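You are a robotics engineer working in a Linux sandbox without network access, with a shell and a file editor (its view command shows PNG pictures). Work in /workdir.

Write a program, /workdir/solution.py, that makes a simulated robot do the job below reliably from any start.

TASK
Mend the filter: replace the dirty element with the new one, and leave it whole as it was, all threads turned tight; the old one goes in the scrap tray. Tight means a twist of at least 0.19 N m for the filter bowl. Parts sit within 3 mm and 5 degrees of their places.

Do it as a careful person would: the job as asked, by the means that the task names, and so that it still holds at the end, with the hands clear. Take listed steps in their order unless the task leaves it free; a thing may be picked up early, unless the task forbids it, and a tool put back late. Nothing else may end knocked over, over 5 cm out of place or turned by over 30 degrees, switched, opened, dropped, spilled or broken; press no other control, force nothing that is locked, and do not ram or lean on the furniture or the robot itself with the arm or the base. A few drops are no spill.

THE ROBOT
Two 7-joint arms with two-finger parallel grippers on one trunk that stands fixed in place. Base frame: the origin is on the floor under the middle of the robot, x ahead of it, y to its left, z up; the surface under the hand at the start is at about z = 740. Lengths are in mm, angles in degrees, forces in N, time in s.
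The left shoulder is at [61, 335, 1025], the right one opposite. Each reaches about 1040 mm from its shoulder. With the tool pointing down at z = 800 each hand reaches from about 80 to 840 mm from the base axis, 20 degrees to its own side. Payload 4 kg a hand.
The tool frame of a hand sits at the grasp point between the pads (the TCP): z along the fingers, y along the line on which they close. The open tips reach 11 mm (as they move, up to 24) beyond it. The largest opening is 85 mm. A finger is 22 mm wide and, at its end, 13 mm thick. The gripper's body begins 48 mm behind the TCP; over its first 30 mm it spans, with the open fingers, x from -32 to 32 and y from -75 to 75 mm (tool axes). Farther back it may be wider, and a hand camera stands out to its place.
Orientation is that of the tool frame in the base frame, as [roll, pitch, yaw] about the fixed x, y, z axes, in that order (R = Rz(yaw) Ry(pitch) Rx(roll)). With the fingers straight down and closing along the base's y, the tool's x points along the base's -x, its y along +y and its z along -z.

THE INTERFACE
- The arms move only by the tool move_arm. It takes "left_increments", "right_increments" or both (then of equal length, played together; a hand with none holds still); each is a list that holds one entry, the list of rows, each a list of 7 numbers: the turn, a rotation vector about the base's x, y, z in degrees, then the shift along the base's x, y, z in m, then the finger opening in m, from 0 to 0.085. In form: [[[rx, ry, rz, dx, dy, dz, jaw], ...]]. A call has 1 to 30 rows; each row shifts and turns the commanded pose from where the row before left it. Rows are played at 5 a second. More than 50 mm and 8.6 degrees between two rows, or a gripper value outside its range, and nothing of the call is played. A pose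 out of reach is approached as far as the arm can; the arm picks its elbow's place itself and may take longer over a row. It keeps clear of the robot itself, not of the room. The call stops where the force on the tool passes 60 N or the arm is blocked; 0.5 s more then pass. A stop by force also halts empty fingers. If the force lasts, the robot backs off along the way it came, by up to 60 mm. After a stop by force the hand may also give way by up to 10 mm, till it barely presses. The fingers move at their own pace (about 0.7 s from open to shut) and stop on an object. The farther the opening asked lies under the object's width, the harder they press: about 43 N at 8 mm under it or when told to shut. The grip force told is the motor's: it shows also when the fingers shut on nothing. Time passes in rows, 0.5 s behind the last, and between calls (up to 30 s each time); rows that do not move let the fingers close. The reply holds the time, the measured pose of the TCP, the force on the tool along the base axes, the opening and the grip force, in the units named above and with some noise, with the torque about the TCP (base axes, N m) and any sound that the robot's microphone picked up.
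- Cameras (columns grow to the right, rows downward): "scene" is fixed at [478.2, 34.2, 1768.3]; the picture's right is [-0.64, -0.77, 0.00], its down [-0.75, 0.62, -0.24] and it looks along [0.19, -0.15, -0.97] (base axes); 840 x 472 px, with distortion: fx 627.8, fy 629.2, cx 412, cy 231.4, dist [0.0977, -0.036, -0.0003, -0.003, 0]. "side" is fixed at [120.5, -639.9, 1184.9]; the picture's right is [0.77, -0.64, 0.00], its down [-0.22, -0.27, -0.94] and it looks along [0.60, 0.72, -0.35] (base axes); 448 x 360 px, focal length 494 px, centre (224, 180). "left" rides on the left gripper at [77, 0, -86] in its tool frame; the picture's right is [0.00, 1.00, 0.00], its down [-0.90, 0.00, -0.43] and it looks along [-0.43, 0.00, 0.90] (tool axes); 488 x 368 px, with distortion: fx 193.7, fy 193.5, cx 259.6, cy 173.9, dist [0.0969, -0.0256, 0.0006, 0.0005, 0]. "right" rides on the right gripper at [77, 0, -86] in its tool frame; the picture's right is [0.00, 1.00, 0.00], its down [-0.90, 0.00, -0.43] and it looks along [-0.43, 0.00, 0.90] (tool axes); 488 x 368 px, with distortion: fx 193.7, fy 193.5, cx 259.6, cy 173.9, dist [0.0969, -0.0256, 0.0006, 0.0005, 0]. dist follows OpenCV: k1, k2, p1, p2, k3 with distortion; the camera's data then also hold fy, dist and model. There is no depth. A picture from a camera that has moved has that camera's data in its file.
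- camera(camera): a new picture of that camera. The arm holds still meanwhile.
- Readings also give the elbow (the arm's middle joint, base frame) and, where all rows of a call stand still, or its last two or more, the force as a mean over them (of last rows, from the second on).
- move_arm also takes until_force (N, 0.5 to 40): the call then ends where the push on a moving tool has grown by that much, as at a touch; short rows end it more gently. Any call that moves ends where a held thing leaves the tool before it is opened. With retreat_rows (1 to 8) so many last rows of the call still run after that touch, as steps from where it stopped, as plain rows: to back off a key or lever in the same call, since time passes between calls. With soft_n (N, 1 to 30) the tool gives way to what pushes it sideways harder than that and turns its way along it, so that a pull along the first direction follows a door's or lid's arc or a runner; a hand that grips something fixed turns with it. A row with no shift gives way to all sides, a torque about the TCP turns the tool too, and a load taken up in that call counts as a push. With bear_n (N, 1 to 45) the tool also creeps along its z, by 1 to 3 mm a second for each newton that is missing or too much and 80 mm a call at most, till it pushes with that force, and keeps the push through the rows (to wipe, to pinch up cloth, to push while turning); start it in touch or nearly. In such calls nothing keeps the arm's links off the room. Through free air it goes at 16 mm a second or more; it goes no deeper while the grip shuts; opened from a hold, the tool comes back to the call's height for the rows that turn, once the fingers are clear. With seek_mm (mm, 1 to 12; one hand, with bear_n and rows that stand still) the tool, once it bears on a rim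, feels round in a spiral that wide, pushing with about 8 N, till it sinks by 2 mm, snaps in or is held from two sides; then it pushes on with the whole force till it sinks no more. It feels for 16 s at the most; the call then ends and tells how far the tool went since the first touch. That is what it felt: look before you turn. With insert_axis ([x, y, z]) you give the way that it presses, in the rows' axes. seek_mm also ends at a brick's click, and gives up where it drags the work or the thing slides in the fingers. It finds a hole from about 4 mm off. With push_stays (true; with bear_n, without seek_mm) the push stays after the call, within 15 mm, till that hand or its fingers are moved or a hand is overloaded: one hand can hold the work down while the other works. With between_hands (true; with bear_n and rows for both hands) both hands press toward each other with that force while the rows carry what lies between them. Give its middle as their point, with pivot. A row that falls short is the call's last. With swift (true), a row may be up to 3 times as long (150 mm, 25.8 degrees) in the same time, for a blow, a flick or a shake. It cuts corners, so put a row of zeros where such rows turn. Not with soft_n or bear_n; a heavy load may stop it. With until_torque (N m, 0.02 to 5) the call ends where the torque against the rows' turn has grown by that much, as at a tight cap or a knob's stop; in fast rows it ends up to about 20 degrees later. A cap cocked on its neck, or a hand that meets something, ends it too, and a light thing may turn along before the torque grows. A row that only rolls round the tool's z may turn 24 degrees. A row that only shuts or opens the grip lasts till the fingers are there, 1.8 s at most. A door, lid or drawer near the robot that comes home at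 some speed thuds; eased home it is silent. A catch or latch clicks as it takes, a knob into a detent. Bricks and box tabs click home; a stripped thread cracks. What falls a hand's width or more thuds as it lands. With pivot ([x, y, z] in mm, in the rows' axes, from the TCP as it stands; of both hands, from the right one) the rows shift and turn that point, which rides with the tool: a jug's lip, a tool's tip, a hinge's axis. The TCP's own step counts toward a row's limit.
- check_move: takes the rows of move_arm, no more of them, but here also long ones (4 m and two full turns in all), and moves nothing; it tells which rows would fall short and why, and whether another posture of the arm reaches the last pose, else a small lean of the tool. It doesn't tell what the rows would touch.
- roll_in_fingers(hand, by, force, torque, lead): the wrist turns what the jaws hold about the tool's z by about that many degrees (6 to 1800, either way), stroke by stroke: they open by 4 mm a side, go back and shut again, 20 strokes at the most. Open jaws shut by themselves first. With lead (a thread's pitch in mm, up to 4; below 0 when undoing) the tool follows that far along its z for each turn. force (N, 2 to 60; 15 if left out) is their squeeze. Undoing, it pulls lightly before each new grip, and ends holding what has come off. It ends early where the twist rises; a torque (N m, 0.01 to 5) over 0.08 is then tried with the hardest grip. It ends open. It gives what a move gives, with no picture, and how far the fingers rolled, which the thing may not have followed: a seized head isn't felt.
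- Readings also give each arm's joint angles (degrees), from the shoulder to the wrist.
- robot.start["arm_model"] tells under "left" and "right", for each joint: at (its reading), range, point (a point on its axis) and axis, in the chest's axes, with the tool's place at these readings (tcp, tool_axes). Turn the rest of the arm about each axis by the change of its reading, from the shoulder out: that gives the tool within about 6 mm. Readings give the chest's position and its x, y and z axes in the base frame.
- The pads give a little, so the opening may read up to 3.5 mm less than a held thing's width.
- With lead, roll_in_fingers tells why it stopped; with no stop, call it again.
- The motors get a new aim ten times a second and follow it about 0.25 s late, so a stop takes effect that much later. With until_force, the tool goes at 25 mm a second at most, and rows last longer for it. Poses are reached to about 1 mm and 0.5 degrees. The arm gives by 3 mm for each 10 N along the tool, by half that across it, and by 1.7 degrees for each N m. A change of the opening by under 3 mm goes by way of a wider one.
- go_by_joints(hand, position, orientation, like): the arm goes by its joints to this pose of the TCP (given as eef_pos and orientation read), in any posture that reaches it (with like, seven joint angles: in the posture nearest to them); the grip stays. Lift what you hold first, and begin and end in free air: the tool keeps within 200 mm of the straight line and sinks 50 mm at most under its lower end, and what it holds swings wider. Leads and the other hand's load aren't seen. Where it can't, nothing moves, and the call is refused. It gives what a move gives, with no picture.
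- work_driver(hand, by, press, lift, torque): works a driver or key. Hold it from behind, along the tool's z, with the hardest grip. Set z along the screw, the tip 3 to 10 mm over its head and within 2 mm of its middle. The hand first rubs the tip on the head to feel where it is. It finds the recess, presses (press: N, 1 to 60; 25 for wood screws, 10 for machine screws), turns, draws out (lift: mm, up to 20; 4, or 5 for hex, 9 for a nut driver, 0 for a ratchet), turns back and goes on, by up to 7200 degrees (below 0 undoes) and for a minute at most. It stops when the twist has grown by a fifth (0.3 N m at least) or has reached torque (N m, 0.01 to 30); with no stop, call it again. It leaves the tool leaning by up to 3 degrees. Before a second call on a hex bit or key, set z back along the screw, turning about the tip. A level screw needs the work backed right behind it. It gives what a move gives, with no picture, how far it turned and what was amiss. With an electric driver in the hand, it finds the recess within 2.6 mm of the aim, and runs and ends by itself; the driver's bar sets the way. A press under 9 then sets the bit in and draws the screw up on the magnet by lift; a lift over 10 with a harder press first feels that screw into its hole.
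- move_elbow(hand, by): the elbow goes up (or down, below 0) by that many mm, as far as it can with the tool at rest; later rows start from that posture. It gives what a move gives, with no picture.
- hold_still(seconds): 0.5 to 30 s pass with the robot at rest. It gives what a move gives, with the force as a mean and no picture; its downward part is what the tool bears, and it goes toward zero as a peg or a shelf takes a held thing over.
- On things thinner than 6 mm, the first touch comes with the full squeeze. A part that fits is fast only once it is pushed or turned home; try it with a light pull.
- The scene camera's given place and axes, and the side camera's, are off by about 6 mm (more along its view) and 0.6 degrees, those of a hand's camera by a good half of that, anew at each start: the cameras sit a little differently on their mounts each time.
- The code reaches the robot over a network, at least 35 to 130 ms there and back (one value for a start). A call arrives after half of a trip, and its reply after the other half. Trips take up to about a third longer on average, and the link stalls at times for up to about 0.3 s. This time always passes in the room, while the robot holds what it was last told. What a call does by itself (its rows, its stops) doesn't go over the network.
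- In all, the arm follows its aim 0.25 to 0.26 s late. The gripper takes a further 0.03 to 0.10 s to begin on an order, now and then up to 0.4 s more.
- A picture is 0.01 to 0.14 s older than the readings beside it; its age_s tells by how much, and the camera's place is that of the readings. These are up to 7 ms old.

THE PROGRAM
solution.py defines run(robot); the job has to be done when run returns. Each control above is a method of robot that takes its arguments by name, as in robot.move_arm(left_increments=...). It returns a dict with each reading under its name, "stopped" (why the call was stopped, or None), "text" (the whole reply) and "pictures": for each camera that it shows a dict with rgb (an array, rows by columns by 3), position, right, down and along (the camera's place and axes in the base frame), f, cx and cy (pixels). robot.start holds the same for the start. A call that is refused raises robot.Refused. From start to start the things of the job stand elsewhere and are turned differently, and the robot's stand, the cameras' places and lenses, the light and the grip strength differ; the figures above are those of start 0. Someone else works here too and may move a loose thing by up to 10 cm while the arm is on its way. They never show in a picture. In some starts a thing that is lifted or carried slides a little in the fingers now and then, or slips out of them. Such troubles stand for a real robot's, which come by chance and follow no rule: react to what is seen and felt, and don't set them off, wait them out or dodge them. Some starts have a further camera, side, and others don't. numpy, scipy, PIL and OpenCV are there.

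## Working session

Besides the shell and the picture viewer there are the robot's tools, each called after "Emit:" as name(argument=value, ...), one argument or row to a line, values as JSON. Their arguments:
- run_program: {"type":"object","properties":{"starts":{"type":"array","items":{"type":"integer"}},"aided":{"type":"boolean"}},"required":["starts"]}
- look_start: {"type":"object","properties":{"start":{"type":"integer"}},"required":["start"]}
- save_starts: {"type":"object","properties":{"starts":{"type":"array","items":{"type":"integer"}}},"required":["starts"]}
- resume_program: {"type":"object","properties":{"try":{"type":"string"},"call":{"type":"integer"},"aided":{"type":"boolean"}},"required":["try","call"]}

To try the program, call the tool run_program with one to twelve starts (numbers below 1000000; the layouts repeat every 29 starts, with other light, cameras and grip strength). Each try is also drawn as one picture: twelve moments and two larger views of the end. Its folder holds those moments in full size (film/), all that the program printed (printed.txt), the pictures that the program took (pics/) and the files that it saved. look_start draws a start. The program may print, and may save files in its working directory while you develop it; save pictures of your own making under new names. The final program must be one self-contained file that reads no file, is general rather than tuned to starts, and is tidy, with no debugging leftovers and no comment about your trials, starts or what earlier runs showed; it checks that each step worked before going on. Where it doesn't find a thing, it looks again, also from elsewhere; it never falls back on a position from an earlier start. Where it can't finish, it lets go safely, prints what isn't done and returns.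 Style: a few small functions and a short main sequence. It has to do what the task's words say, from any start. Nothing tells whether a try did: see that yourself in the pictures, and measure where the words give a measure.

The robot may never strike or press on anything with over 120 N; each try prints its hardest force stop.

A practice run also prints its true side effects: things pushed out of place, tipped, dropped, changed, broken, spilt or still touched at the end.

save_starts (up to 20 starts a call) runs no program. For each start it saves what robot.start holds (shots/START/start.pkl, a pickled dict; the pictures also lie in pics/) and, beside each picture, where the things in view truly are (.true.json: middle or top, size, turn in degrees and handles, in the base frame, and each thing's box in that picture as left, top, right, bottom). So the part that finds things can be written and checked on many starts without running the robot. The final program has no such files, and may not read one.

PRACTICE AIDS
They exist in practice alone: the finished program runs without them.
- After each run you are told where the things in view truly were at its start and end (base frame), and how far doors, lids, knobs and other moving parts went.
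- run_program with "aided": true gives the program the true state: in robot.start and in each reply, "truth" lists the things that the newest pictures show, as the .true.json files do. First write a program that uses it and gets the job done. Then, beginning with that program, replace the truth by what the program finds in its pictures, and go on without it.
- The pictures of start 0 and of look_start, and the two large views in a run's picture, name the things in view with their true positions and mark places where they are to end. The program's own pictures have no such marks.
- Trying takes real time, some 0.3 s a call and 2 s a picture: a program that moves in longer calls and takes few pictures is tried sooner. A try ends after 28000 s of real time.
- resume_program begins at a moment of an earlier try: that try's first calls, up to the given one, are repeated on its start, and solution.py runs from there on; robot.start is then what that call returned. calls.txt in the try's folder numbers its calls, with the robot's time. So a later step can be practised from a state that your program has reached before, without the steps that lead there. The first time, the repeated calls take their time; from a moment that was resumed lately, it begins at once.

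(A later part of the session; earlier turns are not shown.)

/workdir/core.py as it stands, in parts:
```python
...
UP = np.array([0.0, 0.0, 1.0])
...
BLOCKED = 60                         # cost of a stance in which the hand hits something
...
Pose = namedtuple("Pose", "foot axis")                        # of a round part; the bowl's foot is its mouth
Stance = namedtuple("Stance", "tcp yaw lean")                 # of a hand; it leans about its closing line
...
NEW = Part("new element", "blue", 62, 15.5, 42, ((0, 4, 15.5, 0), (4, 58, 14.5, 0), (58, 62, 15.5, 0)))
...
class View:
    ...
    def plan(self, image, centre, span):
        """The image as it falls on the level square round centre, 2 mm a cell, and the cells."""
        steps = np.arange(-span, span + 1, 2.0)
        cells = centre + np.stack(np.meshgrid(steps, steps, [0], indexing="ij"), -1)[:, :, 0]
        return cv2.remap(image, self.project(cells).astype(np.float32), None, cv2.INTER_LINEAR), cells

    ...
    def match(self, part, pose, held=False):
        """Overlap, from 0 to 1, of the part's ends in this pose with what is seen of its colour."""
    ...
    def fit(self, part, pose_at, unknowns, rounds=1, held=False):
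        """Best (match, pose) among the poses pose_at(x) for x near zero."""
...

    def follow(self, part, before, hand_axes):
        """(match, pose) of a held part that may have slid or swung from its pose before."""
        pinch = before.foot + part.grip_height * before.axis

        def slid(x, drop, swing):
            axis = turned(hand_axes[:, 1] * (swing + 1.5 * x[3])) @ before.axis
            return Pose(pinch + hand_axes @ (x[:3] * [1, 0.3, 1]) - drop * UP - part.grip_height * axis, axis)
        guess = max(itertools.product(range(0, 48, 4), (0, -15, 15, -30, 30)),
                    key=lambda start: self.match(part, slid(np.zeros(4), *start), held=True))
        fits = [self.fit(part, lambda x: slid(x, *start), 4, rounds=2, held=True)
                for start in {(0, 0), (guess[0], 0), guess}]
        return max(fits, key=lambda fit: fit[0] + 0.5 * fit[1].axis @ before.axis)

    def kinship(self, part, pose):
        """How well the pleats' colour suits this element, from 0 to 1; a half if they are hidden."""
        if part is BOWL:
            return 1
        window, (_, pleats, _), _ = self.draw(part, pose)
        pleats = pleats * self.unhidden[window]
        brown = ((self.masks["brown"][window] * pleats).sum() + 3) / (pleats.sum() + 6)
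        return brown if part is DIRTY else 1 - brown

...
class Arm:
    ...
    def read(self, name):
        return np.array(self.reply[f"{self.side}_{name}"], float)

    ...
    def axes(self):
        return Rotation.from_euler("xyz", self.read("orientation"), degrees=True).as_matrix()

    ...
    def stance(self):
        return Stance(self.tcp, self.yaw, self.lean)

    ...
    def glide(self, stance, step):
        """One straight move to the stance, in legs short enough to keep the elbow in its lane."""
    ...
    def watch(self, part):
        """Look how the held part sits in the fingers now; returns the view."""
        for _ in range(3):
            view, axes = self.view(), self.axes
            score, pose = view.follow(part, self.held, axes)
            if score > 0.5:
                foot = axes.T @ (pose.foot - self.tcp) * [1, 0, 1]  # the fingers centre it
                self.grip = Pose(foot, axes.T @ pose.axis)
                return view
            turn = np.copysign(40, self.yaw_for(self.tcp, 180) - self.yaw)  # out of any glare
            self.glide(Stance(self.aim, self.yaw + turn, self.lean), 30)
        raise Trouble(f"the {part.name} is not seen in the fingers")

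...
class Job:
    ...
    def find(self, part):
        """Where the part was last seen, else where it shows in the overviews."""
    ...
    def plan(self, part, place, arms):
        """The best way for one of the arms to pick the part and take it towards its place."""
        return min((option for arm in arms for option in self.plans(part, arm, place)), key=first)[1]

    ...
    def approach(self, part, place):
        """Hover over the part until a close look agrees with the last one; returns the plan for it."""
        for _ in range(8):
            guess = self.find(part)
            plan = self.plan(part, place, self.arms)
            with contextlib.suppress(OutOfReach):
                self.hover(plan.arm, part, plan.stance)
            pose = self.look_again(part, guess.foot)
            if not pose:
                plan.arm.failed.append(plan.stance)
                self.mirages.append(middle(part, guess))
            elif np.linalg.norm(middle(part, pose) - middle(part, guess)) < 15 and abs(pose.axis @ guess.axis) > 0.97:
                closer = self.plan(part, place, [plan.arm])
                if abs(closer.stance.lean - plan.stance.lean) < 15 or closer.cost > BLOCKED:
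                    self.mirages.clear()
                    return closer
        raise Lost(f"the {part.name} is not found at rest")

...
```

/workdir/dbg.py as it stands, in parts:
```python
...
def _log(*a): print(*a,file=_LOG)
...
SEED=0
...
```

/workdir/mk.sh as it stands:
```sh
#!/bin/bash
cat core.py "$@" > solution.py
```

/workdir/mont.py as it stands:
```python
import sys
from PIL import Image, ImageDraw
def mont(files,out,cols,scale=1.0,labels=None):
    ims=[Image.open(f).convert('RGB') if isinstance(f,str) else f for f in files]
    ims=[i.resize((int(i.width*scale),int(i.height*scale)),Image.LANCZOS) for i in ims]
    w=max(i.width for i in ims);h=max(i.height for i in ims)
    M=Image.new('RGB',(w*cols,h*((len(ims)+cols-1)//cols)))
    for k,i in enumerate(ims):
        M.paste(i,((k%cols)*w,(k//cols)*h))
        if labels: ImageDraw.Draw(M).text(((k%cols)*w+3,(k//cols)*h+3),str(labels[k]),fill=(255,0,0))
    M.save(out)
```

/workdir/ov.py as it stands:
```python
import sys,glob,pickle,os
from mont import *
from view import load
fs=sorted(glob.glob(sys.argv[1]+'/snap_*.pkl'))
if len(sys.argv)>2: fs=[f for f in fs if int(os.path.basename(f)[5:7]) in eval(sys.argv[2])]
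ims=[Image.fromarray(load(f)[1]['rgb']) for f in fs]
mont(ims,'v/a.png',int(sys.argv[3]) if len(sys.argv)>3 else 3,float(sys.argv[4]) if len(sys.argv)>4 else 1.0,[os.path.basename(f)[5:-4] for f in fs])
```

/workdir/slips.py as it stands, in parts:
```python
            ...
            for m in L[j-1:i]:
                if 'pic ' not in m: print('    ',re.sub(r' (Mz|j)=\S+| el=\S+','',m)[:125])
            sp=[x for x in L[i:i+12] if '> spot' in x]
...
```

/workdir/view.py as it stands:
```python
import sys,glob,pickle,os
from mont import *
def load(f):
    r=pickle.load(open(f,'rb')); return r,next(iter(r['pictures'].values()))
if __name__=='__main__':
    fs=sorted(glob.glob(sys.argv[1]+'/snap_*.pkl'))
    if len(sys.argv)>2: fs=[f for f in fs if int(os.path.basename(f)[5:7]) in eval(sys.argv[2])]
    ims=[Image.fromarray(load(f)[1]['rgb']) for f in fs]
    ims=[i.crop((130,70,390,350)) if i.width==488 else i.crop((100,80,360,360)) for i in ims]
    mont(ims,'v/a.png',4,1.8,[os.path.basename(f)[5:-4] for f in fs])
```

```bash
cd /workdir && cp core.py core_v7.py && python3 - <<'E'
s=open('core.py').read()
a=s.index('    def follow(self, part, before, hand_axes):'); b=s.index('    def kinship(')
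s=s[:a]+'''    def follow(self, part, before, hand_axes):
        """(match, pose) of a held part that may have slid from its pose before."""
        def slid(x, drop):
            return Pose(before.foot + hand_axes @ (x * np.array([1, 0.3, 1])) - drop * UP, before.axis)
        guess = max(range(0, 48, 4), key=lambda drop: self.match(part, slid(0, drop), held=True))
        return max((self.fit(part, lambda x: slid(x, drop), 3, rounds=2, held=True) for drop in {0, guess}), key=first)

'''+s[b:]
def rep(x,y):
    global s
    assert s.count(x)==1,x
    s=s.replace(x,y)
rep('''                foot = axes.T @ (pose.foot - self.tcp) * [1, 0, 1]  # the fingers centre it
                self.grip = Pose(foot, axes.T @ pose.axis)
''','''                foot = axes.T @ (pose.foot - self.tcp) * [1, 0, 1]  # the fingers centre it
                self.grip = self.grip._replace(foot=foot)
''')
rep('''        for _ in range(8):
            guess = self.find(part)''','''        for looks in range(8):
            guess = self.find(part)''')
rep('''if abs(closer.stance.lean - plan.stance.lean) < 15 or closer.cost > BLOCKED:''','''if abs(closer.stance.lean - plan.stance.lean) < 15 or closer.cost > BLOCKED or looks > 0:''')
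open('core.py','w').write(s)
E
diff core_v7.py core.py; awk 'length>120' core.py; cat h1.py; cat d1.py d2.py
```

```text
252,262c252,256
<         """(match, pose) of a held part that may have slid or swung from its pose before."""
<         pinch = before.foot + part.grip_height * before.axis
< 
<         def slid(x, drop, swing):
<             axis = turned(hand_axes[:, 1] * (swing + 1.5 * x[3])) @ before.axis
<             return Pose(pinch + hand_axes @ (x[:3] * [1, 0.3, 1]) - drop * UP - part.grip_height * axis, axis)
<         guess = max(itertools.product(range(0, 48, 4), (0, -15, 15, -30, 30)),
<                     key=lambda start: self.match(part, slid(np.zeros(4), *start), held=True))
<         fits = [self.fit(part, lambda x: slid(x, *start), 4, rounds=2, held=True)
<                 for start in {(0, 0), (guess[0], 0), guess}]
<         return max(fits, key=lambda fit: fit[0] + 0.5 * fit[1].axis @ before.axis)
---
>         """(match, pose) of a held part that may have slid from its pose before."""
>         def slid(x, drop):
>             return Pose(before.foot + hand_axes @ (x * np.array([1, 0.3, 1])) - drop * UP, before.axis)
>         guess = max(range(0, 48, 4), key=lambda drop: self.match(part, slid(0, drop), held=True))
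>         return max((self.fit(part, lambda x: slid(x, drop), 3, rounds=2, held=True) for drop in {0, guess}), key=first)
504c498
<                 self.grip = Pose(foot, axes.T @ pose.axis)
---
>                 self.grip = self.grip._replace(foot=foot)
747c741
<         for _ in range(8):
---
>         for looks in range(8):
758c752
<                 if abs(closer.stance.lean - plan.stance.lean) < 15 or closer.cost > BLOCKED:
---
>                 if abs(closer.stance.lean - plan.stance.lean) < 15 or closer.cost > BLOCKED or looks > 0:
_free=Job.free; _done=set()
def _fr(self, part, plan):
    if part is not BOWL and tilt(self.poses[part])>=40 and part not in _done:
        _done.add(part)
        p=min(self.end_grips(part),key=first)
        if p.cost<BLOCKED:
            arm=p.arm; self.hover(arm,part,p.stance); self.pick(part,p); _S['seen']|={'new','dirty'} if part is NEW else set()
            point=self.seat+[112, 70*arm.sign,0]
            arm.travel(Stance(at_height(point,TRAVEL), nearest_turn(180, arm.yaw_for(point,180)), -30))
            arm.feel(BENCH+20-arm.tcp[2]); arm.release(); self.look_again(part, arm.tcp); _log('!! NASTY'); print('nasty',end='; '); return True
    return _free(self,part,plan)
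Job.free=_fr
DROP=dict(dirty=1,new=1)
DROP=dict(bowl=.6,bowl2=.6)
```

```bash
cd /workdir && sed -i 's/or closer.cost > BLOCKED or looks > 0:/or closer.cost > BLOCKED or looks > 1:/' core.py && cat > h2.py <<'E'
_carry=Job.carry; _did=set()
def _c(self, part, place, axis):
    goal=_carry(self,part,place,axis)
    if part is NEW and place==self.on_filter and part not in _did:
        _did.add(part); arm=self.arm
        rng=np.random.default_rng(zlib.crc32(self.robot.start['pictures']['scene']['rgb'].tobytes())+SEED)
        d=float(rng.choice([-20,20,-16,16])); s=arm.stance
        arm.glide(Stance(arm.aim, s.yaw, s.lean+d),20)
        _log('!! NASTY lean',d); print('nasty',d,end='; ')
    return goal
Job.carry=_c
E
./mk.sh dbg.py h2.py && python3 -c "import solution"
```

```text
(no output)
```

Emit:
run_program(
  starts=[217,215,219,206,213,208],
  aided=true,
)

```text
start 217: the program ran to its end; ended at 458 s after 232 calls; force stops 0; side effects: none; picture: runs/028_start217/film.png
truly, at the start (base frame, mm): new element middle [654.0, 87.0, 771.0], turned -14.0 degrees; filter bowl middle [685.0, 10.0, 824.0], turned -90.0 degrees; dirty element middle [685.0, 10.0, 811.0], turned -90.0 degrees; scrap tray top [695.0, 250.0, 744.0], turned -90.0 degrees; scrap tray middle [695.0, 250.0, 757.0], turned -90.0 degrees
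truly, at the end (base frame, mm): new element middle [685.0, 10.0, 811.0], turned -63.0 degrees; filter bowl middle [685.0, 10.0, 824.0], turned -30.0 degrees; dirty element middle [692.0, 256.0, 775.0], turned -85.0 degrees; scrap tray top [695.0, 250.0, 744.0], turned -90.0 degrees; blue vee block middle [565.0, -610.0, 755.0], turned -84.0 degrees; blue vee block middle [640.0, -610.0, 755.0], turned -94.0 degrees; blue vee block middle [565.0, -710.0, 755.0], turned -99.0 degrees; scrap tray middle [695.0, 250.0, 757.0], turned -90.0 degrees; blue vee block middle [640.0, -710.0, 755.0], turned -78.0 degrees
#119 fingers met something on; nasty -16.0; #139 something is in way of n; calls 232 pics 29 t 457.6 el 356 j2 9 cpu 42

start 215: the program ran to its end; ended at 520 s after 271 calls; force stops 0; side effects: none; picture: runs/028_start215/film.png
truly, at the start (base frame, mm): new element middle [589.0, -170.0, 771.0], turned 90.0 degrees; filter bowl middle [685.0, -40.0, 824.0], turned -90.0 degrees; dirty element middle [685.0, -40.0, 811.0], turned -90.0 degrees; scrap tray top [695.0, 200.0, 744.0], turned -90.0 degrees; scrap tray middle [695.0, 200.0, 757.0], turned -90.0 degrees
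truly, at the end (base frame, mm): new element middle [685.0, -40.0, 811.0], turned 81.0 degrees; filter bowl middle [685.0, -40.0, 824.0], turned 173.0 degrees; dirty element middle [681.0, 215.0, 775.0], turned -95.0 degrees; scrap tray top [695.0, 200.0, 744.0], turned -90.0 degrees; blue vee block middle [565.0, -660.0, 755.0], turned -84.0 degrees; blue vee block middle [640.0, -660.0, 755.0], turned -94.0 degrees; scrap tray middle [695.0, 200.0, 757.0], turned -90.0 degrees; blue vee block middle [565.0, -760.0, 755.0], turned -99.0 degrees; blue vee block middle [640.0, -760.0, 755.0], turned -78.0 degrees
#80 bowl hangs by its tip; nasty 20.0; #177 something is in way of n; calls 271 pics 27 t 520.0 el 342 j2 8 cpu 37

start 219: the program ran to its end; ended at 441 s after 224 calls; force stops 0; side effects: none; picture: runs/028_start219/film.png
truly, at the start (base frame, mm): new element middle [733.0, -169.0, 771.0], turned -83.0 degrees; filter bowl middle [685.0, 10.0, 824.0], turned -90.0 degrees; dirty element middle [685.0, 10.0, 811.0], turned -90.0 degrees; scrap tray top [695.0, 250.0, 744.0], turned -90.0 degrees; scrap tray middle [695.0, 250.0, 757.0], turned -90.0 degrees
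truly, at the end (base frame, mm): new element middle [685.0, 9.0, 811.0], turned -76.0 degrees; filter bowl middle [685.0, 10.0, 824.0], turned -40.0 degrees; dirty element middle [692.0, 254.0, 775.0], turned -85.0 degrees; scrap tray top [695.0, 250.0, 744.0], turned -90.0 degrees; blue vee block middle [565.0, -610.0, 755.0], turned -84.0 degrees; blue vee block middle [640.0, -610.0, 755.0], turned -94.0 degrees; blue vee block middle [565.0, -710.0, 755.0], turned -99.0 degrees; scrap tray middle [695.0, 250.0, 757.0], turned -90.0 degrees; blue vee block middle [640.0, -710.0, 755.0], turned -78.0 degrees
nasty 16.0; #124 something is in way of n; calls 224 pics 25 t 441.3 el 350 j2 9 cpu 40

start 206: the program ran to its end; ended at 364 s after 200 calls; force stops 0; side effects: none; picture: runs/028_start206/film.png
truly, at the start (base frame, mm): new element middle [537.0, 145.0, 771.0], turned -43.0 degrees; filter bowl middle [535.0, 60.0, 824.0], turned -90.0 degrees; dirty element middle [535.0, 60.0, 811.0], turned -90.0 degrees; scrap tray top [545.0, 300.0, 744.0], turned -90.0 degrees; scrap tray middle [545.0, 300.0, 757.0], turned -90.0 degrees
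truly, at the end (base frame, mm): new element middle [535.0, 60.0, 811.0], turned -35.0 degrees; filter bowl middle [535.0, 60.0, 824.0], turned -50.0 degrees; dirty element middle [537.0, 284.0, 775.0], turned -102.0 degrees; scrap tray top [545.0, 300.0, 744.0], turned -90.0 degrees; blue vee block middle [415.0, -560.0, 755.0], turned -84.0 degrees; blue vee block middle [490.0, -560.0, 755.0], turned -94.0 degrees; scrap tray middle [545.0, 300.0, 757.0], turned -90.0 degrees; blue vee block middle [415.0, -660.0, 755.0], turned -99.0 degrees; blue vee block middle [490.0, -660.0, 755.0], turned -78.0 degrees; red-tipped spool middle [410.0, -855.0, 803.0], turned -90.0 degrees
nasty 20.0; calls 200 pics 20 t 364.2 el 363 j2 8 cpu 27

start 213: the program ran to its end; ended at 435 s after 232 calls; force stops 0; side effects: none; picture: runs/028_start213/film.png
truly, at the start (base frame, mm): new element middle [430.0, -280.0, 771.0], turned -153.0 degrees; filter bowl middle [535.0, -40.0, 824.0], turned -90.0 degrees; dirty element middle [535.0, -40.0, 811.0], turned -90.0 degrees; scrap tray top [545.0, 200.0, 744.0], turned -90.0 degrees; scrap tray middle [545.0, 200.0, 757.0], turned -90.0 degrees; leaflet middle [803.0, 83.0, 873.0], turned -97.0 degrees
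truly, at the end (base frame, mm): new element middle [535.0, -40.0, 811.0], turned -145.0 degrees; filter bowl middle [535.0, -40.0, 824.0], turned -46.0 degrees; dirty element middle [549.0, 206.0, 775.0], turned -97.0 degrees; scrap tray top [545.0, 200.0, 744.0], turned -90.0 degrees; blue vee block middle [415.0, -660.0, 755.0], turned -84.0 degrees; scrap tray middle [545.0, 200.0, 757.0], turned -90.0 degrees; blue vee block middle [490.0, -660.0, 755.0], turned -94.0 degrees; blue vee block middle [415.0, -760.0, 755.0], turned -99.0 degrees; blue vee block middle [490.0, -760.0, 755.0], turned -78.0 degrees
nasty 20.0; #138 something is in way of n; calls 232 pics 24 t 434.5 el 368 j2 9 cpu 31

start 208: the program ran to its end; ended at 425 s after 228 calls; force stops 0; side effects: none; picture: runs/028_start208/film.png
truly, at the start (base frame, mm): new element middle [573.0, -132.0, 771.0], turned 66.0 degrees; filter bowl middle [585.0, -40.0, 824.0], turned -90.0 degrees; dirty element middle [585.0, -40.0, 811.0], turned -90.0 degrees; scrap tray top [595.0, 200.0, 744.0], turned -90.0 degrees; scrap tray middle [595.0, 200.0, 757.0], turned -90.0 degrees; leaflet middle [897.0, -159.0, 873.0], turned -75.0 degrees
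truly, at the end (base frame, mm): new element middle [585.0, -40.0, 811.0], turned 73.0 degrees; filter bowl middle [585.0, -40.0, 824.0], turned 178.0 degrees; dirty element middle [601.0, 191.0, 775.0], turned -84.0 degrees; scrap tray top [595.0, 200.0, 744.0], turned -90.0 degrees; blue vee block middle [465.0, -660.0, 755.0], turned -84.0 degrees; scrap tray middle [595.0, 200.0, 757.0], turned -90.0 degrees; blue vee block middle [540.0, -660.0, 755.0], turned -94.0 degrees; blue vee block middle [465.0, -760.0, 755.0], turned -99.0 degrees; blue vee block middle [540.0, -760.0, 755.0], turned -78.0 degrees
#67 bowl hangs by its tip; nasty -20.0; #139 something is in way of n; calls 228 pics 26 t 424.7 el 347 j2 9 cpu 29
```

```bash
cd /workdir && awk '/put dirty/{p=1} p' runs/028_start217/log.txt | sed -E 's/ (Mz|j)=\S+| el=\S+//g' | cut -c1-175 | head -48; echo; for s in 215 208; do grep -B6 -A14 "hangs by" runs/028_start$s/log.txt | sed -E 's/ (Mz|j)=\S+| el=\S+//g' | cut -c1-150 | grep -v "pic "; echo; done
```

```text
  > put dirty element in_tray  -> [691.4 256.5 740.0 t0 h0]  cpu 1.0
  > plan new element on_filter  -> (2.03 left [10.9 0.0 40.6 t165 h180] <655 91 782 y103 l15> on_filter )  cpu 1.1
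#102 l t=201.2 n=2 p=[691.5,252.6,899.7] F=[0.7,-1.5,0.1] w=85.2 
#103 l t=203.0 n=2 p=[679.3,198.1,899.3] F=[0.1,-0.2,-0.6] w=85.2 
#104 l t=204.9 n=6 p=[656.6,91.6,899.2] F=[0.2,-0.5,0.2] w=85.2 
#105 l t=206.3 n=4 p=[656.0,91.1,860.8] F=[-0.1,-0.2,0.8] w=85.2 
#106 pic 11 left
  > spot  new element  170 -> [653.4 84.7 740.0 t0 h0]  s=0.86 TRUE [654.  87. 771.] t0 err [-0.6 -2.3  0. ] cpu 0.9
  > plan new element on_filter  -> (7.26 left [-10.9 0.0 40.6 t165 h0] <653 85 782 y132 l-15> on_filter )  cpu 0.6
  > plan new element on_filter  -> (7.26 left [-10.9 0.0 40.6 t165 h0] <653 85 782 y132 l-15> on_filter )  cpu 1.3
#107 l t=210.5 n=3 p=[655.8,91.3,901.0] F=[0.1,-0.1,-0.1] w=85.2 
#108 l t=212.7 n=8 p=[653.7,84.7,899.4] F=[0.3,0.6,0.0] w=85.2 
#109 l t=214.9 n=4 p=[653.3,83.8,861.9] F=[0.3,-0.4,-0.4] w=85.2 
#110 pic 12 left
  > spot  new element  170 -> [653.6 86.2 740.0 t0 h0]  s=0.82 TRUE [654.  87. 771.] t0 err [-0.4 -0.8  0. ] cpu 0.7
  > plan new element on_filter  -> (6.03 left [10.9 0.0 40.6 t165 h180] <654 86 782 y102 l15> on_filter )  cpu 0.6
  > plan new element on_filter  -> (6.03 left [10.9 0.0 40.6 t165 h180] <654 86 782 y102 l15> on_filter )  cpu 1.4
#111 l t=219.0 n=3 p=[653.1,83.5,900.4] F=[0.0,0.1,-0.1] w=85.2 
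#112 l t=221.2 n=8 p=[652.9,86.0,899.9] F=[0.1,0.0,-0.5] w=85.2 
#113 l t=222.7 n=4 p=[653.0,86.3,862.0] F=[0.5,0.3,-0.4] w=85.2 
#114 pic 13 left
  > spot  new element  170 -> [653.8 84.9 740.0 t0 h0]  s=0.87 TRUE [654.  87. 771.] t0 err [-0.2 -2.1  0. ] cpu 0.9
  > plan new element on_filter  -> (7.35 left [-10.9 0.0 40.6 t165 h0] <654 85 782 y132 l-15> on_filter )  cpu 0.8
  > approach new element on_filter -> (7.35 left [-10.9 0.0 40.6 t165 h0] <654 85 782 y132 l-15> on_filter )  cpu 8.6
#115 l t=225.8 n=3 p=[652.8,84.1,900.2] F=[-0.7,0.2,0.1] w=85.2 
#116 l t=228.0 n=8 p=[653.8,84.3,899.7] F=[0.5,0.1,-0.4] w=85.2 
#117 l t=229.5 n=4 p=[653.7,84.8,861.5] F=[-0.1,0.3,-0.9] w=85.2 
#118 l t=231.1 n=3 p=[653.8,84.8,861.6] F=[-0.4,0.0,-0.5] w=49.1 
#119 l t=235.7 n=20 p=[653.9,84.6,789.7] F=[0.6,0.0,0.3] w=49.1 stopped in row 20 (left hand): the force on the tool changed by as much as 
!! TROUBLE pick the fingers met something on their way down
#120 l t=237.3 n=5 p=[653.9,85.9,888.5] F=[0.0,-0.4,0.0] w=49.1 
#121 l t=238.8 n=2 p=[653.9,85.8,888.5] F=[0.4,-0.6,0.4] w=85.0 
#122 pic 14 left
  > spot  new element  170 -> [654.3 86.2 740.0 t0 h0]  s=0.82 TRUE [654.  87. 771.] t0 err [ 0.3 -0.8  0. ] cpu 0.6
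  > plan new element on_filter  -> (6.28 left [10.9 0.0 40.6 t165 h180] <654 86 782 y102 l15> on_filter )  cpu 1.4
#123 l t=242.0 n=2 p=[653.5,85.9,899.9] F=[0.2,0.7,0.3] w=85.0 
#124 l t=244.2 n=8 p=[654.1,86.3,900.1] F=[0.3,0.4,0.3] w=85.0 
#125 l t=245.6 n=4 p=[654.5,86.3,862.3] F=[0.0,-1.6,-0.4] w=85.0 
#126 pic 15 left
  > spot  new element  170 -> [653.6 84.6 740.0 t0 h0]  s=0.88 TRUE [654.  87. 771.] t0 err [-0.4 -2.4  0. ] cpu 0.9
  > plan new element on_filter  -> (7.45 left [10.9 0.0 40.6 t165 h180] <654 85 782 y102 l15> on_filter )  cpu 0.9
  > approach new element on_filter -> (7.45 left [10.9 0.0 40.6 t165 h180] <654 85 782 y102 l15> on_filter )  cpu 3.3
#127 l t=248.8 n=3 p=[653.6,85.0,862.8] F=[0.5,-0.2,-0.2] w=49.4 
#128 l t=253.7 n=21 p=[653.4,85.7,781.4] F=[-0.3,-1.7,-1.6] w=49.4 
#129 l t=255.1 n=2 p=[653.5,85.6,781.7] F=[-0.4,-0.3,-0.4] w=31.0 
#130 l t=256.1 n=2 p=[653.2,84.8,790.9] F=[-0.1,-0.3,0.1] w=31.0 
  > pick new element (7.45 left [10.9 0.0 40.6 t165 h180] <654 85 782 y102 l15> on_filter ) -> None  cpu 0.0
#131 l t=258.3 n=8 p=[653.7,85.8,866.6] F=[-0.7,-0.7,-1.5] w=31.0 

#77 r t=142.9 n=11 p=[685.6,-40.1,832.6] F=[-0.2,-0.5,0.3] w=51.2 
#78 r t=144.1 n=3 p=[684.6,-39.3,841.5] F=[0.7,-0.3,0.1] w=51.2 
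  > unscrew -> None  cpu 0.1
#79 r t=146.6 n=7 p=[684.4,-40.0,905.6] F=[0.0,0.3,-0.8] w=50.8 
  > watch bowl ->  [683.1 -39.5 824.1 t0 h-7] depth 81.5 TRUE t2 err [-1.7  0.4  3.6] cpu 0.5
!! TROUBLE put the bowl hangs by its tip
#81 r t=150.0 n=30 p=[684.5,-39.6,871.2] F=[-0.8,-0.7,0.7] w=50.4 stopped in row 11 (right hand): the force on the tool changed by as much as
#82 r t=151.4 n=2 p=[684.5,-39.7,871.1] F=[-0.2,0.1,-0.2] w=72.3 
#83 r t=152.6 n=3 p=[684.5,-40.5,900.2] F=[-0.3,0.0,0.2] w=72.3 
#84 r t=153.8 n=2 p=[684.5,-40.5,900.2] F=[0.0,-0.9,-0.5] w=85.1 
  > spot  bowl  170 -> [683.9 -39.1 787.6 t0 h0]  s=0.80 TRUE [685. -40. 830.] t0 err [-1.1  0.9  1.1] cpu 1.7
#86 r t=157.9 n=8 p=[684.5,-39.8,899.7] F=[-0.2,0.1,0.0] w=75.1 
#87 elbow t=159.8 p=[684.9, -39.3, 900.0] -185.0, 1216.0] 63, -6, 29, 5, 88, 84] None
#88 r t=161.0 n=3 p=[684.9,-40.1,896.0] F=[1.1,0.2,-1.2] w=75.1 
#89 r t=164.9 n=17 p=[684.6,-41.4,831.6] F=[-0.2,-0.1,0.6] w=75.1 
#90 r t=166.2 n=2 p=[684.9,-40.5,831.4] F=[0.5,0.4,0.0] w=68.6 
#91 r t=169.8 n=8 p=[685.3,-40.4,831.0] F=[-0.1,0.2,0.2] w=68.6 
#92 r t=171.1 n=3 p=[685.2,-40.4,831.1] F=[-0.1,0.3,-0.1] w=68.6 
#93 r t=172.5 n=2 p=[685.2,-40.4,831.3] F=[-1.0,-0.2,0.7] w=52.2 

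#64 r t=118.7 n=11 p=[585.3,-40.0,832.0] F=[-3.2,2.2,0.9] w=52.1 
#65 r t=119.8 n=3 p=[586.0,-40.3,840.7] F=[0.3,0.0,-0.9] w=52.1 
  > unscrew -> None  cpu 0.1
#66 r t=121.8 n=7 p=[586.3,-40.1,905.4] F=[0.5,-0.1,-1.1] w=51.0 
  > watch bowl ->  [586.9 -40.5 831.9 t0 h140] depth 73.5 TRUE t3 err [-1.3  0.7  4.4] cpu 0.5
!! TROUBLE put the bowl hangs by its tip
#68 r t=125.2 n=30 p=[586.2,-40.3,868.5] F=[0.0,-0.2,0.9] w=51.0 stopped in row 11 (right hand): the force on the tool changed by as much as
#69 r t=126.4 n=2 p=[586.2,-40.3,868.5] F=[-0.2,0.5,0.3] w=73.2 
#70 r t=127.6 n=3 p=[584.9,-39.7,900.1] F=[-0.6,0.1,-0.1] w=73.2 
#71 r t=128.8 n=2 p=[584.9,-39.7,900.0] F=[0.1,0.1,-0.7] w=85.5 
  > spot  bowl  170 -> [585.1 -40.3 787.0 t0 h0]  s=0.81 TRUE [585. -40. 830.] t0 err [ 0.1 -0.3  0.5] cpu 1.4
#73 r t=132.5 n=8 p=[584.7,-40.6,900.2] F=[0.4,0.6,-0.7] w=75.1 
#74 elbow t=134.3 p=[584.7, -39.5, 899.8] -223.0, 1310.4] 48, -16, 63, 12, 71, 78] None
#75 r t=135.5 n=3 p=[585.4,-41.1,896.2] F=[-0.5,-0.2,1.6] w=75.1 
#76 r t=139.5 n=17 p=[584.2,-41.4,831.8] F=[-0.4,-0.2,0.2] w=75.1 
#77 r t=140.7 n=2 p=[584.2,-41.4,831.9] F=[-0.3,0.3,-0.4] w=68.1 
#78 r t=143.9 n=8 p=[585.2,-41.6,831.2] F=[0.5,-1.0,-0.5] w=68.1 
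#79 r t=145.1 n=3 p=[584.9,-41.2,831.3] F=[-0.7,1.0,0.2] w=68.1 
#80 r t=146.4 n=2 p=[585.3,-40.8,831.6] F=[3.1,2.1,-1.0] w=52.3 
```

```bash
cd /workdir && echo "DROP=dict(dirty=.5,new=1,bowl2=.5)" > d3.py && ./mk.sh dbg.py d3.py && python3 -c "import solution"
```

```text
(no output)
```

Emit:
run_program(
  starts=[200,203,209,214,217,221],
  aided=true,
)

```text
start 200: the program ran to its end; ended at 498 s after 264 calls; force stops 0; side effects: none; picture: runs/029_start200/film.png
truly, at the start (base frame, mm): new element middle [478.0, -99.0, 771.0], turned -110.0 degrees; filter bowl middle [585.0, -40.0, 824.0], turned -90.0 degrees; dirty element middle [585.0, -40.0, 811.0], turned -90.0 degrees; scrap tray top [595.0, 200.0, 744.0], turned -90.0 degrees; scrap tray middle [595.0, 200.0, 757.0], turned -90.0 degrees
truly, at the end (base frame, mm): new element middle [585.0, -40.0, 811.0], turned -106.0 degrees; filter bowl middle [585.0, -40.0, 824.0], turned -80.0 degrees; dirty element middle [588.0, 199.0, 775.0], turned -84.0 degrees; scrap tray top [595.0, 200.0, 744.0], turned -90.0 degrees; blue vee block middle [465.0, -660.0, 755.0], turned -84.0 degrees; scrap tray middle [595.0, 200.0, 757.0], turned -90.0 degrees; blue vee block middle [540.0, -660.0, 755.0], turned -94.0 degrees; blue vee block middle [465.0, -760.0, 755.0], turned -99.0 degrees; blue vee block middle [540.0, -760.0, 755.0], turned -78.0 degrees
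drop new; #112 part slipped out of fing; drop bowl2; #172 part slipped out of fing; calls 264 pics 35 t 498.4 el 361 j2 8 cpu 54

start 203: the program ran to its end; ended at 535 s after 274 calls; force stops 0; side effects: none; picture: runs/029_start203/film.png
truly, at the start (base frame, mm): new element middle [577.0, -261.0, 771.0], turned -91.0 degrees; filter bowl middle [685.0, -40.0, 824.0], turned -90.0 degrees; dirty element middle [685.0, -40.0, 811.0], turned -90.0 degrees; scrap tray top [695.0, 200.0, 744.0], turned -90.0 degrees; scrap tray middle [695.0, 200.0, 757.0], turned -90.0 degrees
truly, at the end (base frame, mm): new element middle [685.0, -40.0, 811.0], turned -90.0 degrees; filter bowl middle [685.0, -40.0, 824.0], turned -115.0 degrees; dirty element middle [703.0, 209.0, 775.0], turned -85.0 degrees; scrap tray top [695.0, 200.0, 744.0], turned -90.0 degrees; blue vee block middle [565.0, -660.0, 755.0], turned -84.0 degrees; blue vee block middle [640.0, -660.0, 755.0], turned -94.0 degrees; scrap tray middle [695.0, 200.0, 757.0], turned -90.0 degrees; blue vee block middle [565.0, -760.0, 755.0], turned -99.0 degrees; blue vee block middle [640.0, -760.0, 755.0], turned -78.0 degrees
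drop new; #121 part slipped out of fing; drop bowl2; #154 part slipped out of fing; calls 274 pics 33 t 534.7 el 361 j2 10 cpu 55

start 209: the program ran to its end; ended at 489 s after 265 calls; force stops 0; side effects: none; picture: runs/029_start209/film.png
truly, at the start (base frame, mm): new element middle [511.0, -182.0, 771.0], turned 12.0 degrees; filter bowl middle [585.0, 10.0, 824.0], turned -90.0 degrees; dirty element middle [585.0, 10.0, 811.0], turned -90.0 degrees; scrap tray top [595.0, 250.0, 744.0], turned -90.0 degrees; scrap tray middle [595.0, 250.0, 757.0], turned -90.0 degrees
truly, at the end (base frame, mm): new element middle [585.0, 10.0, 811.0], turned -85.0 degrees; filter bowl middle [585.0, 10.0, 824.0], turned -46.0 degrees; dirty element middle [595.0, 250.0, 775.0], turned -97.0 degrees; scrap tray top [595.0, 250.0, 744.0], turned -90.0 degrees; blue vee block middle [465.0, -610.0, 755.0], turned -84.0 degrees; blue vee block middle [540.0, -610.0, 755.0], turned -94.0 degrees; scrap tray middle [595.0, 250.0, 757.0], turned -90.0 degrees; blue vee block middle [465.0, -710.0, 755.0], turned -99.0 degrees; blue vee block middle [540.0, -710.0, 755.0], turned -78.0 degrees
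drop new; #133 part slipped out of fing; calls 265 pics 27 t 489.3 el 362 j2 9 cpu 40

start 214: the program ran to its end; ended at 529 s after 298 calls; force stops 0; side effects: none; picture: runs/029_start214/film.png
truly, at the start (base frame, mm): new element middle [422.0, -52.0, 771.0], turned -158.0 degrees; filter bowl middle [585.0, 10.0, 824.0], turned -90.0 degrees; dirty element middle [585.0, 10.0, 811.0], turned -90.0 degrees; scrap tray top [595.0, 250.0, 744.0], turned -90.0 degrees; scrap tray middle [595.0, 250.0, 757.0], turned -90.0 degrees
truly, at the end (base frame, mm): new element middle [585.0, 10.0, 811.0], turned 33.0 degrees; filter bowl middle [585.0, 10.0, 824.0], turned -43.0 degrees; dirty element middle [598.0, 249.0, 760.0], turned -27.0 degrees; scrap tray top [594.0, 252.0, 744.0], turned -90.0 degrees; blue vee block middle [465.0, -610.0, 755.0], turned -84.0 degrees; blue vee block middle [540.0, -610.0, 755.0], turned -94.0 degrees; scrap tray middle [594.0, 252.0, 757.0], turned -90.0 degrees; blue vee block middle [465.0, -710.0, 755.0], turned -99.0 degrees; blue vee block middle [540.0, -710.0, 755.0], turned -78.0 degrees
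drop dirty; #102 part slipped out of fing; #136 part slipped out of fing; drop new; #177 part slipped out of fing; calls 298 pics 32 t 528.5 el 401 j2 9 cpu 45

start 217: the program ran to its end; ended at 554 s after 295 calls; force stops 0; side effects: none; picture: runs/029_start217/film.png
truly, at the start (base frame, mm): new element middle [654.0, 87.0, 771.0], turned -14.0 degrees; filter bowl middle [685.0, 10.0, 824.0], turned -90.0 degrees; dirty element middle [685.0, 10.0, 811.0], turned -90.0 degrees; scrap tray top [695.0, 250.0, 744.0], turned -90.0 degrees; scrap tray middle [695.0, 250.0, 757.0], turned -90.0 degrees
truly, at the end (base frame, mm): new element middle [685.0, 10.0, 811.0], turned -132.0 degrees; filter bowl middle [530.0, -209.0, 783.0], turned -45.0 degrees; dirty element middle [692.0, 256.0, 775.0], turned -85.0 degrees; scrap tray top [695.0, 250.0, 744.0], turned -90.0 degrees; blue vee block middle [565.0, -610.0, 755.0], turned -84.0 degrees; blue vee block middle [565.0, -710.0, 755.0], turned -99.0 degrees; blue vee block middle [640.0, -610.0, 755.0], turned -94.0 degrees; scrap tray middle [695.0, 250.0, 757.0], turned -90.0 degrees; blue vee block middle [640.0, -710.0, 755.0], turned -78.0 degrees
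drop new; #131 part slipped out of fing; drop bowl2; #214 part slipped out of fing; #293 bowl is not in sight; Not done: put bowl on (the bowl is not in sight)
calls 295 pics 44 t 553.8 el 376 j2 9 cpu 92

start 221: the program ran to its end; ended at 565 s after 295 calls; force stops 0; side effects: none; picture: runs/029_start221/film.png
truly, at the start (base frame, mm): new element middle [548.0, -293.0, 771.0], turned 88.0 degrees; filter bowl middle [635.0, 10.0, 824.0], turned -90.0 degrees; dirty element middle [635.0, 10.0, 811.0], turned -90.0 degrees; scrap tray top [645.0, 250.0, 744.0], turned -90.0 degrees; scrap tray middle [645.0, 250.0, 757.0], turned -90.0 degrees
truly, at the end (base frame, mm): new element middle [635.0, 10.0, 811.0], turned 40.0 degrees; filter bowl middle [635.0, 10.0, 824.0], turned -56.0 degrees; dirty element middle [658.0, 236.0, 760.0], turned 154.0 degrees; scrap tray top [645.0, 250.0, 744.0], turned -90.0 degrees; blue vee block middle [515.0, -610.0, 755.0], turned -84.0 degrees; blue vee block middle [590.0, -610.0, 755.0], turned -94.0 degrees; scrap tray middle [645.0, 250.0, 757.0], turned -90.0 degrees; blue vee block middle [515.0, -710.0, 755.0], turned -99.0 degrees; blue vee block middle [590.0, -710.0, 755.0], turned -78.0 degrees
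drop dirty; #103 part slipped out of fing; drop new; #172 part slipped out of fing; calls 295 pics 30 t 564.5 el 352 j2 8 cpu 46
```

```bash
cd /workdir && awk '/SABOTAGE bowl2/{p=1} p' runs/029_start217/log.txt | grep ">\|!!\|pic" | cut -c1-170 | head -24; python3 ov.py runs/029_start217 "[29,30,31,32,35,36]" 3 0.8
```

```text
!! SABOTAGE bowl2 5 13
!! TROUBLE put the part slipped out of the fingers
#216 pic 30 left
  > spot  bowl  170 -> None  s=0.20 TRUE [ 530. -209.  783.] t180 cpu 2.3
#221 pic 31 scene
  > spot  bowl  420 -> None  s=0.34 TRUE [ 530. -209.  783.] t180 cpu 2.9
#227 pic 32 left
  > spot  bowl  420 -> None  s=0.09 TRUE [ 530. -209.  783.] t180 cpu 3.4
#230 pic 33 left
  > spot  bowl  420 -> None  s=0.19 TRUE [ 530. -209.  783.] t180 cpu 4.0
#233 pic 34 left
  > spot  bowl  420 -> None  s=0.23 TRUE [ 530. -209.  783.] t180 cpu 4.2
#249 pic 35 left
  > spot  bowl  420 -> None  s=0.18 TRUE [ 530. -209.  783.] t180 cpu 2.9
#258 pic 36 right
  > spot  bowl  420 -> None  s=0.41 TRUE [ 530. -209.  783.] t180 cpu 3.6
#260 pic 37 right
  > spot  bowl  420 -> None  s=0.35 TRUE [ 530. -209.  783.] t180 cpu 2.7
#262 pic 38 scene
  > spot  bowl  420 -> None  s=0.34 TRUE [ 530. -209.  783.] t180 cpu 2.5
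#267 pic 39 left
  > spot  bowl  420 -> None  s=0.20 TRUE [ 530. -209.  783.] t180 cpu 4.0
#270 pic 40 left
  > spot  bowl  420 -> None  s=0.29 TRUE [ 530. -209.  783.] t180 cpu 4.0
```

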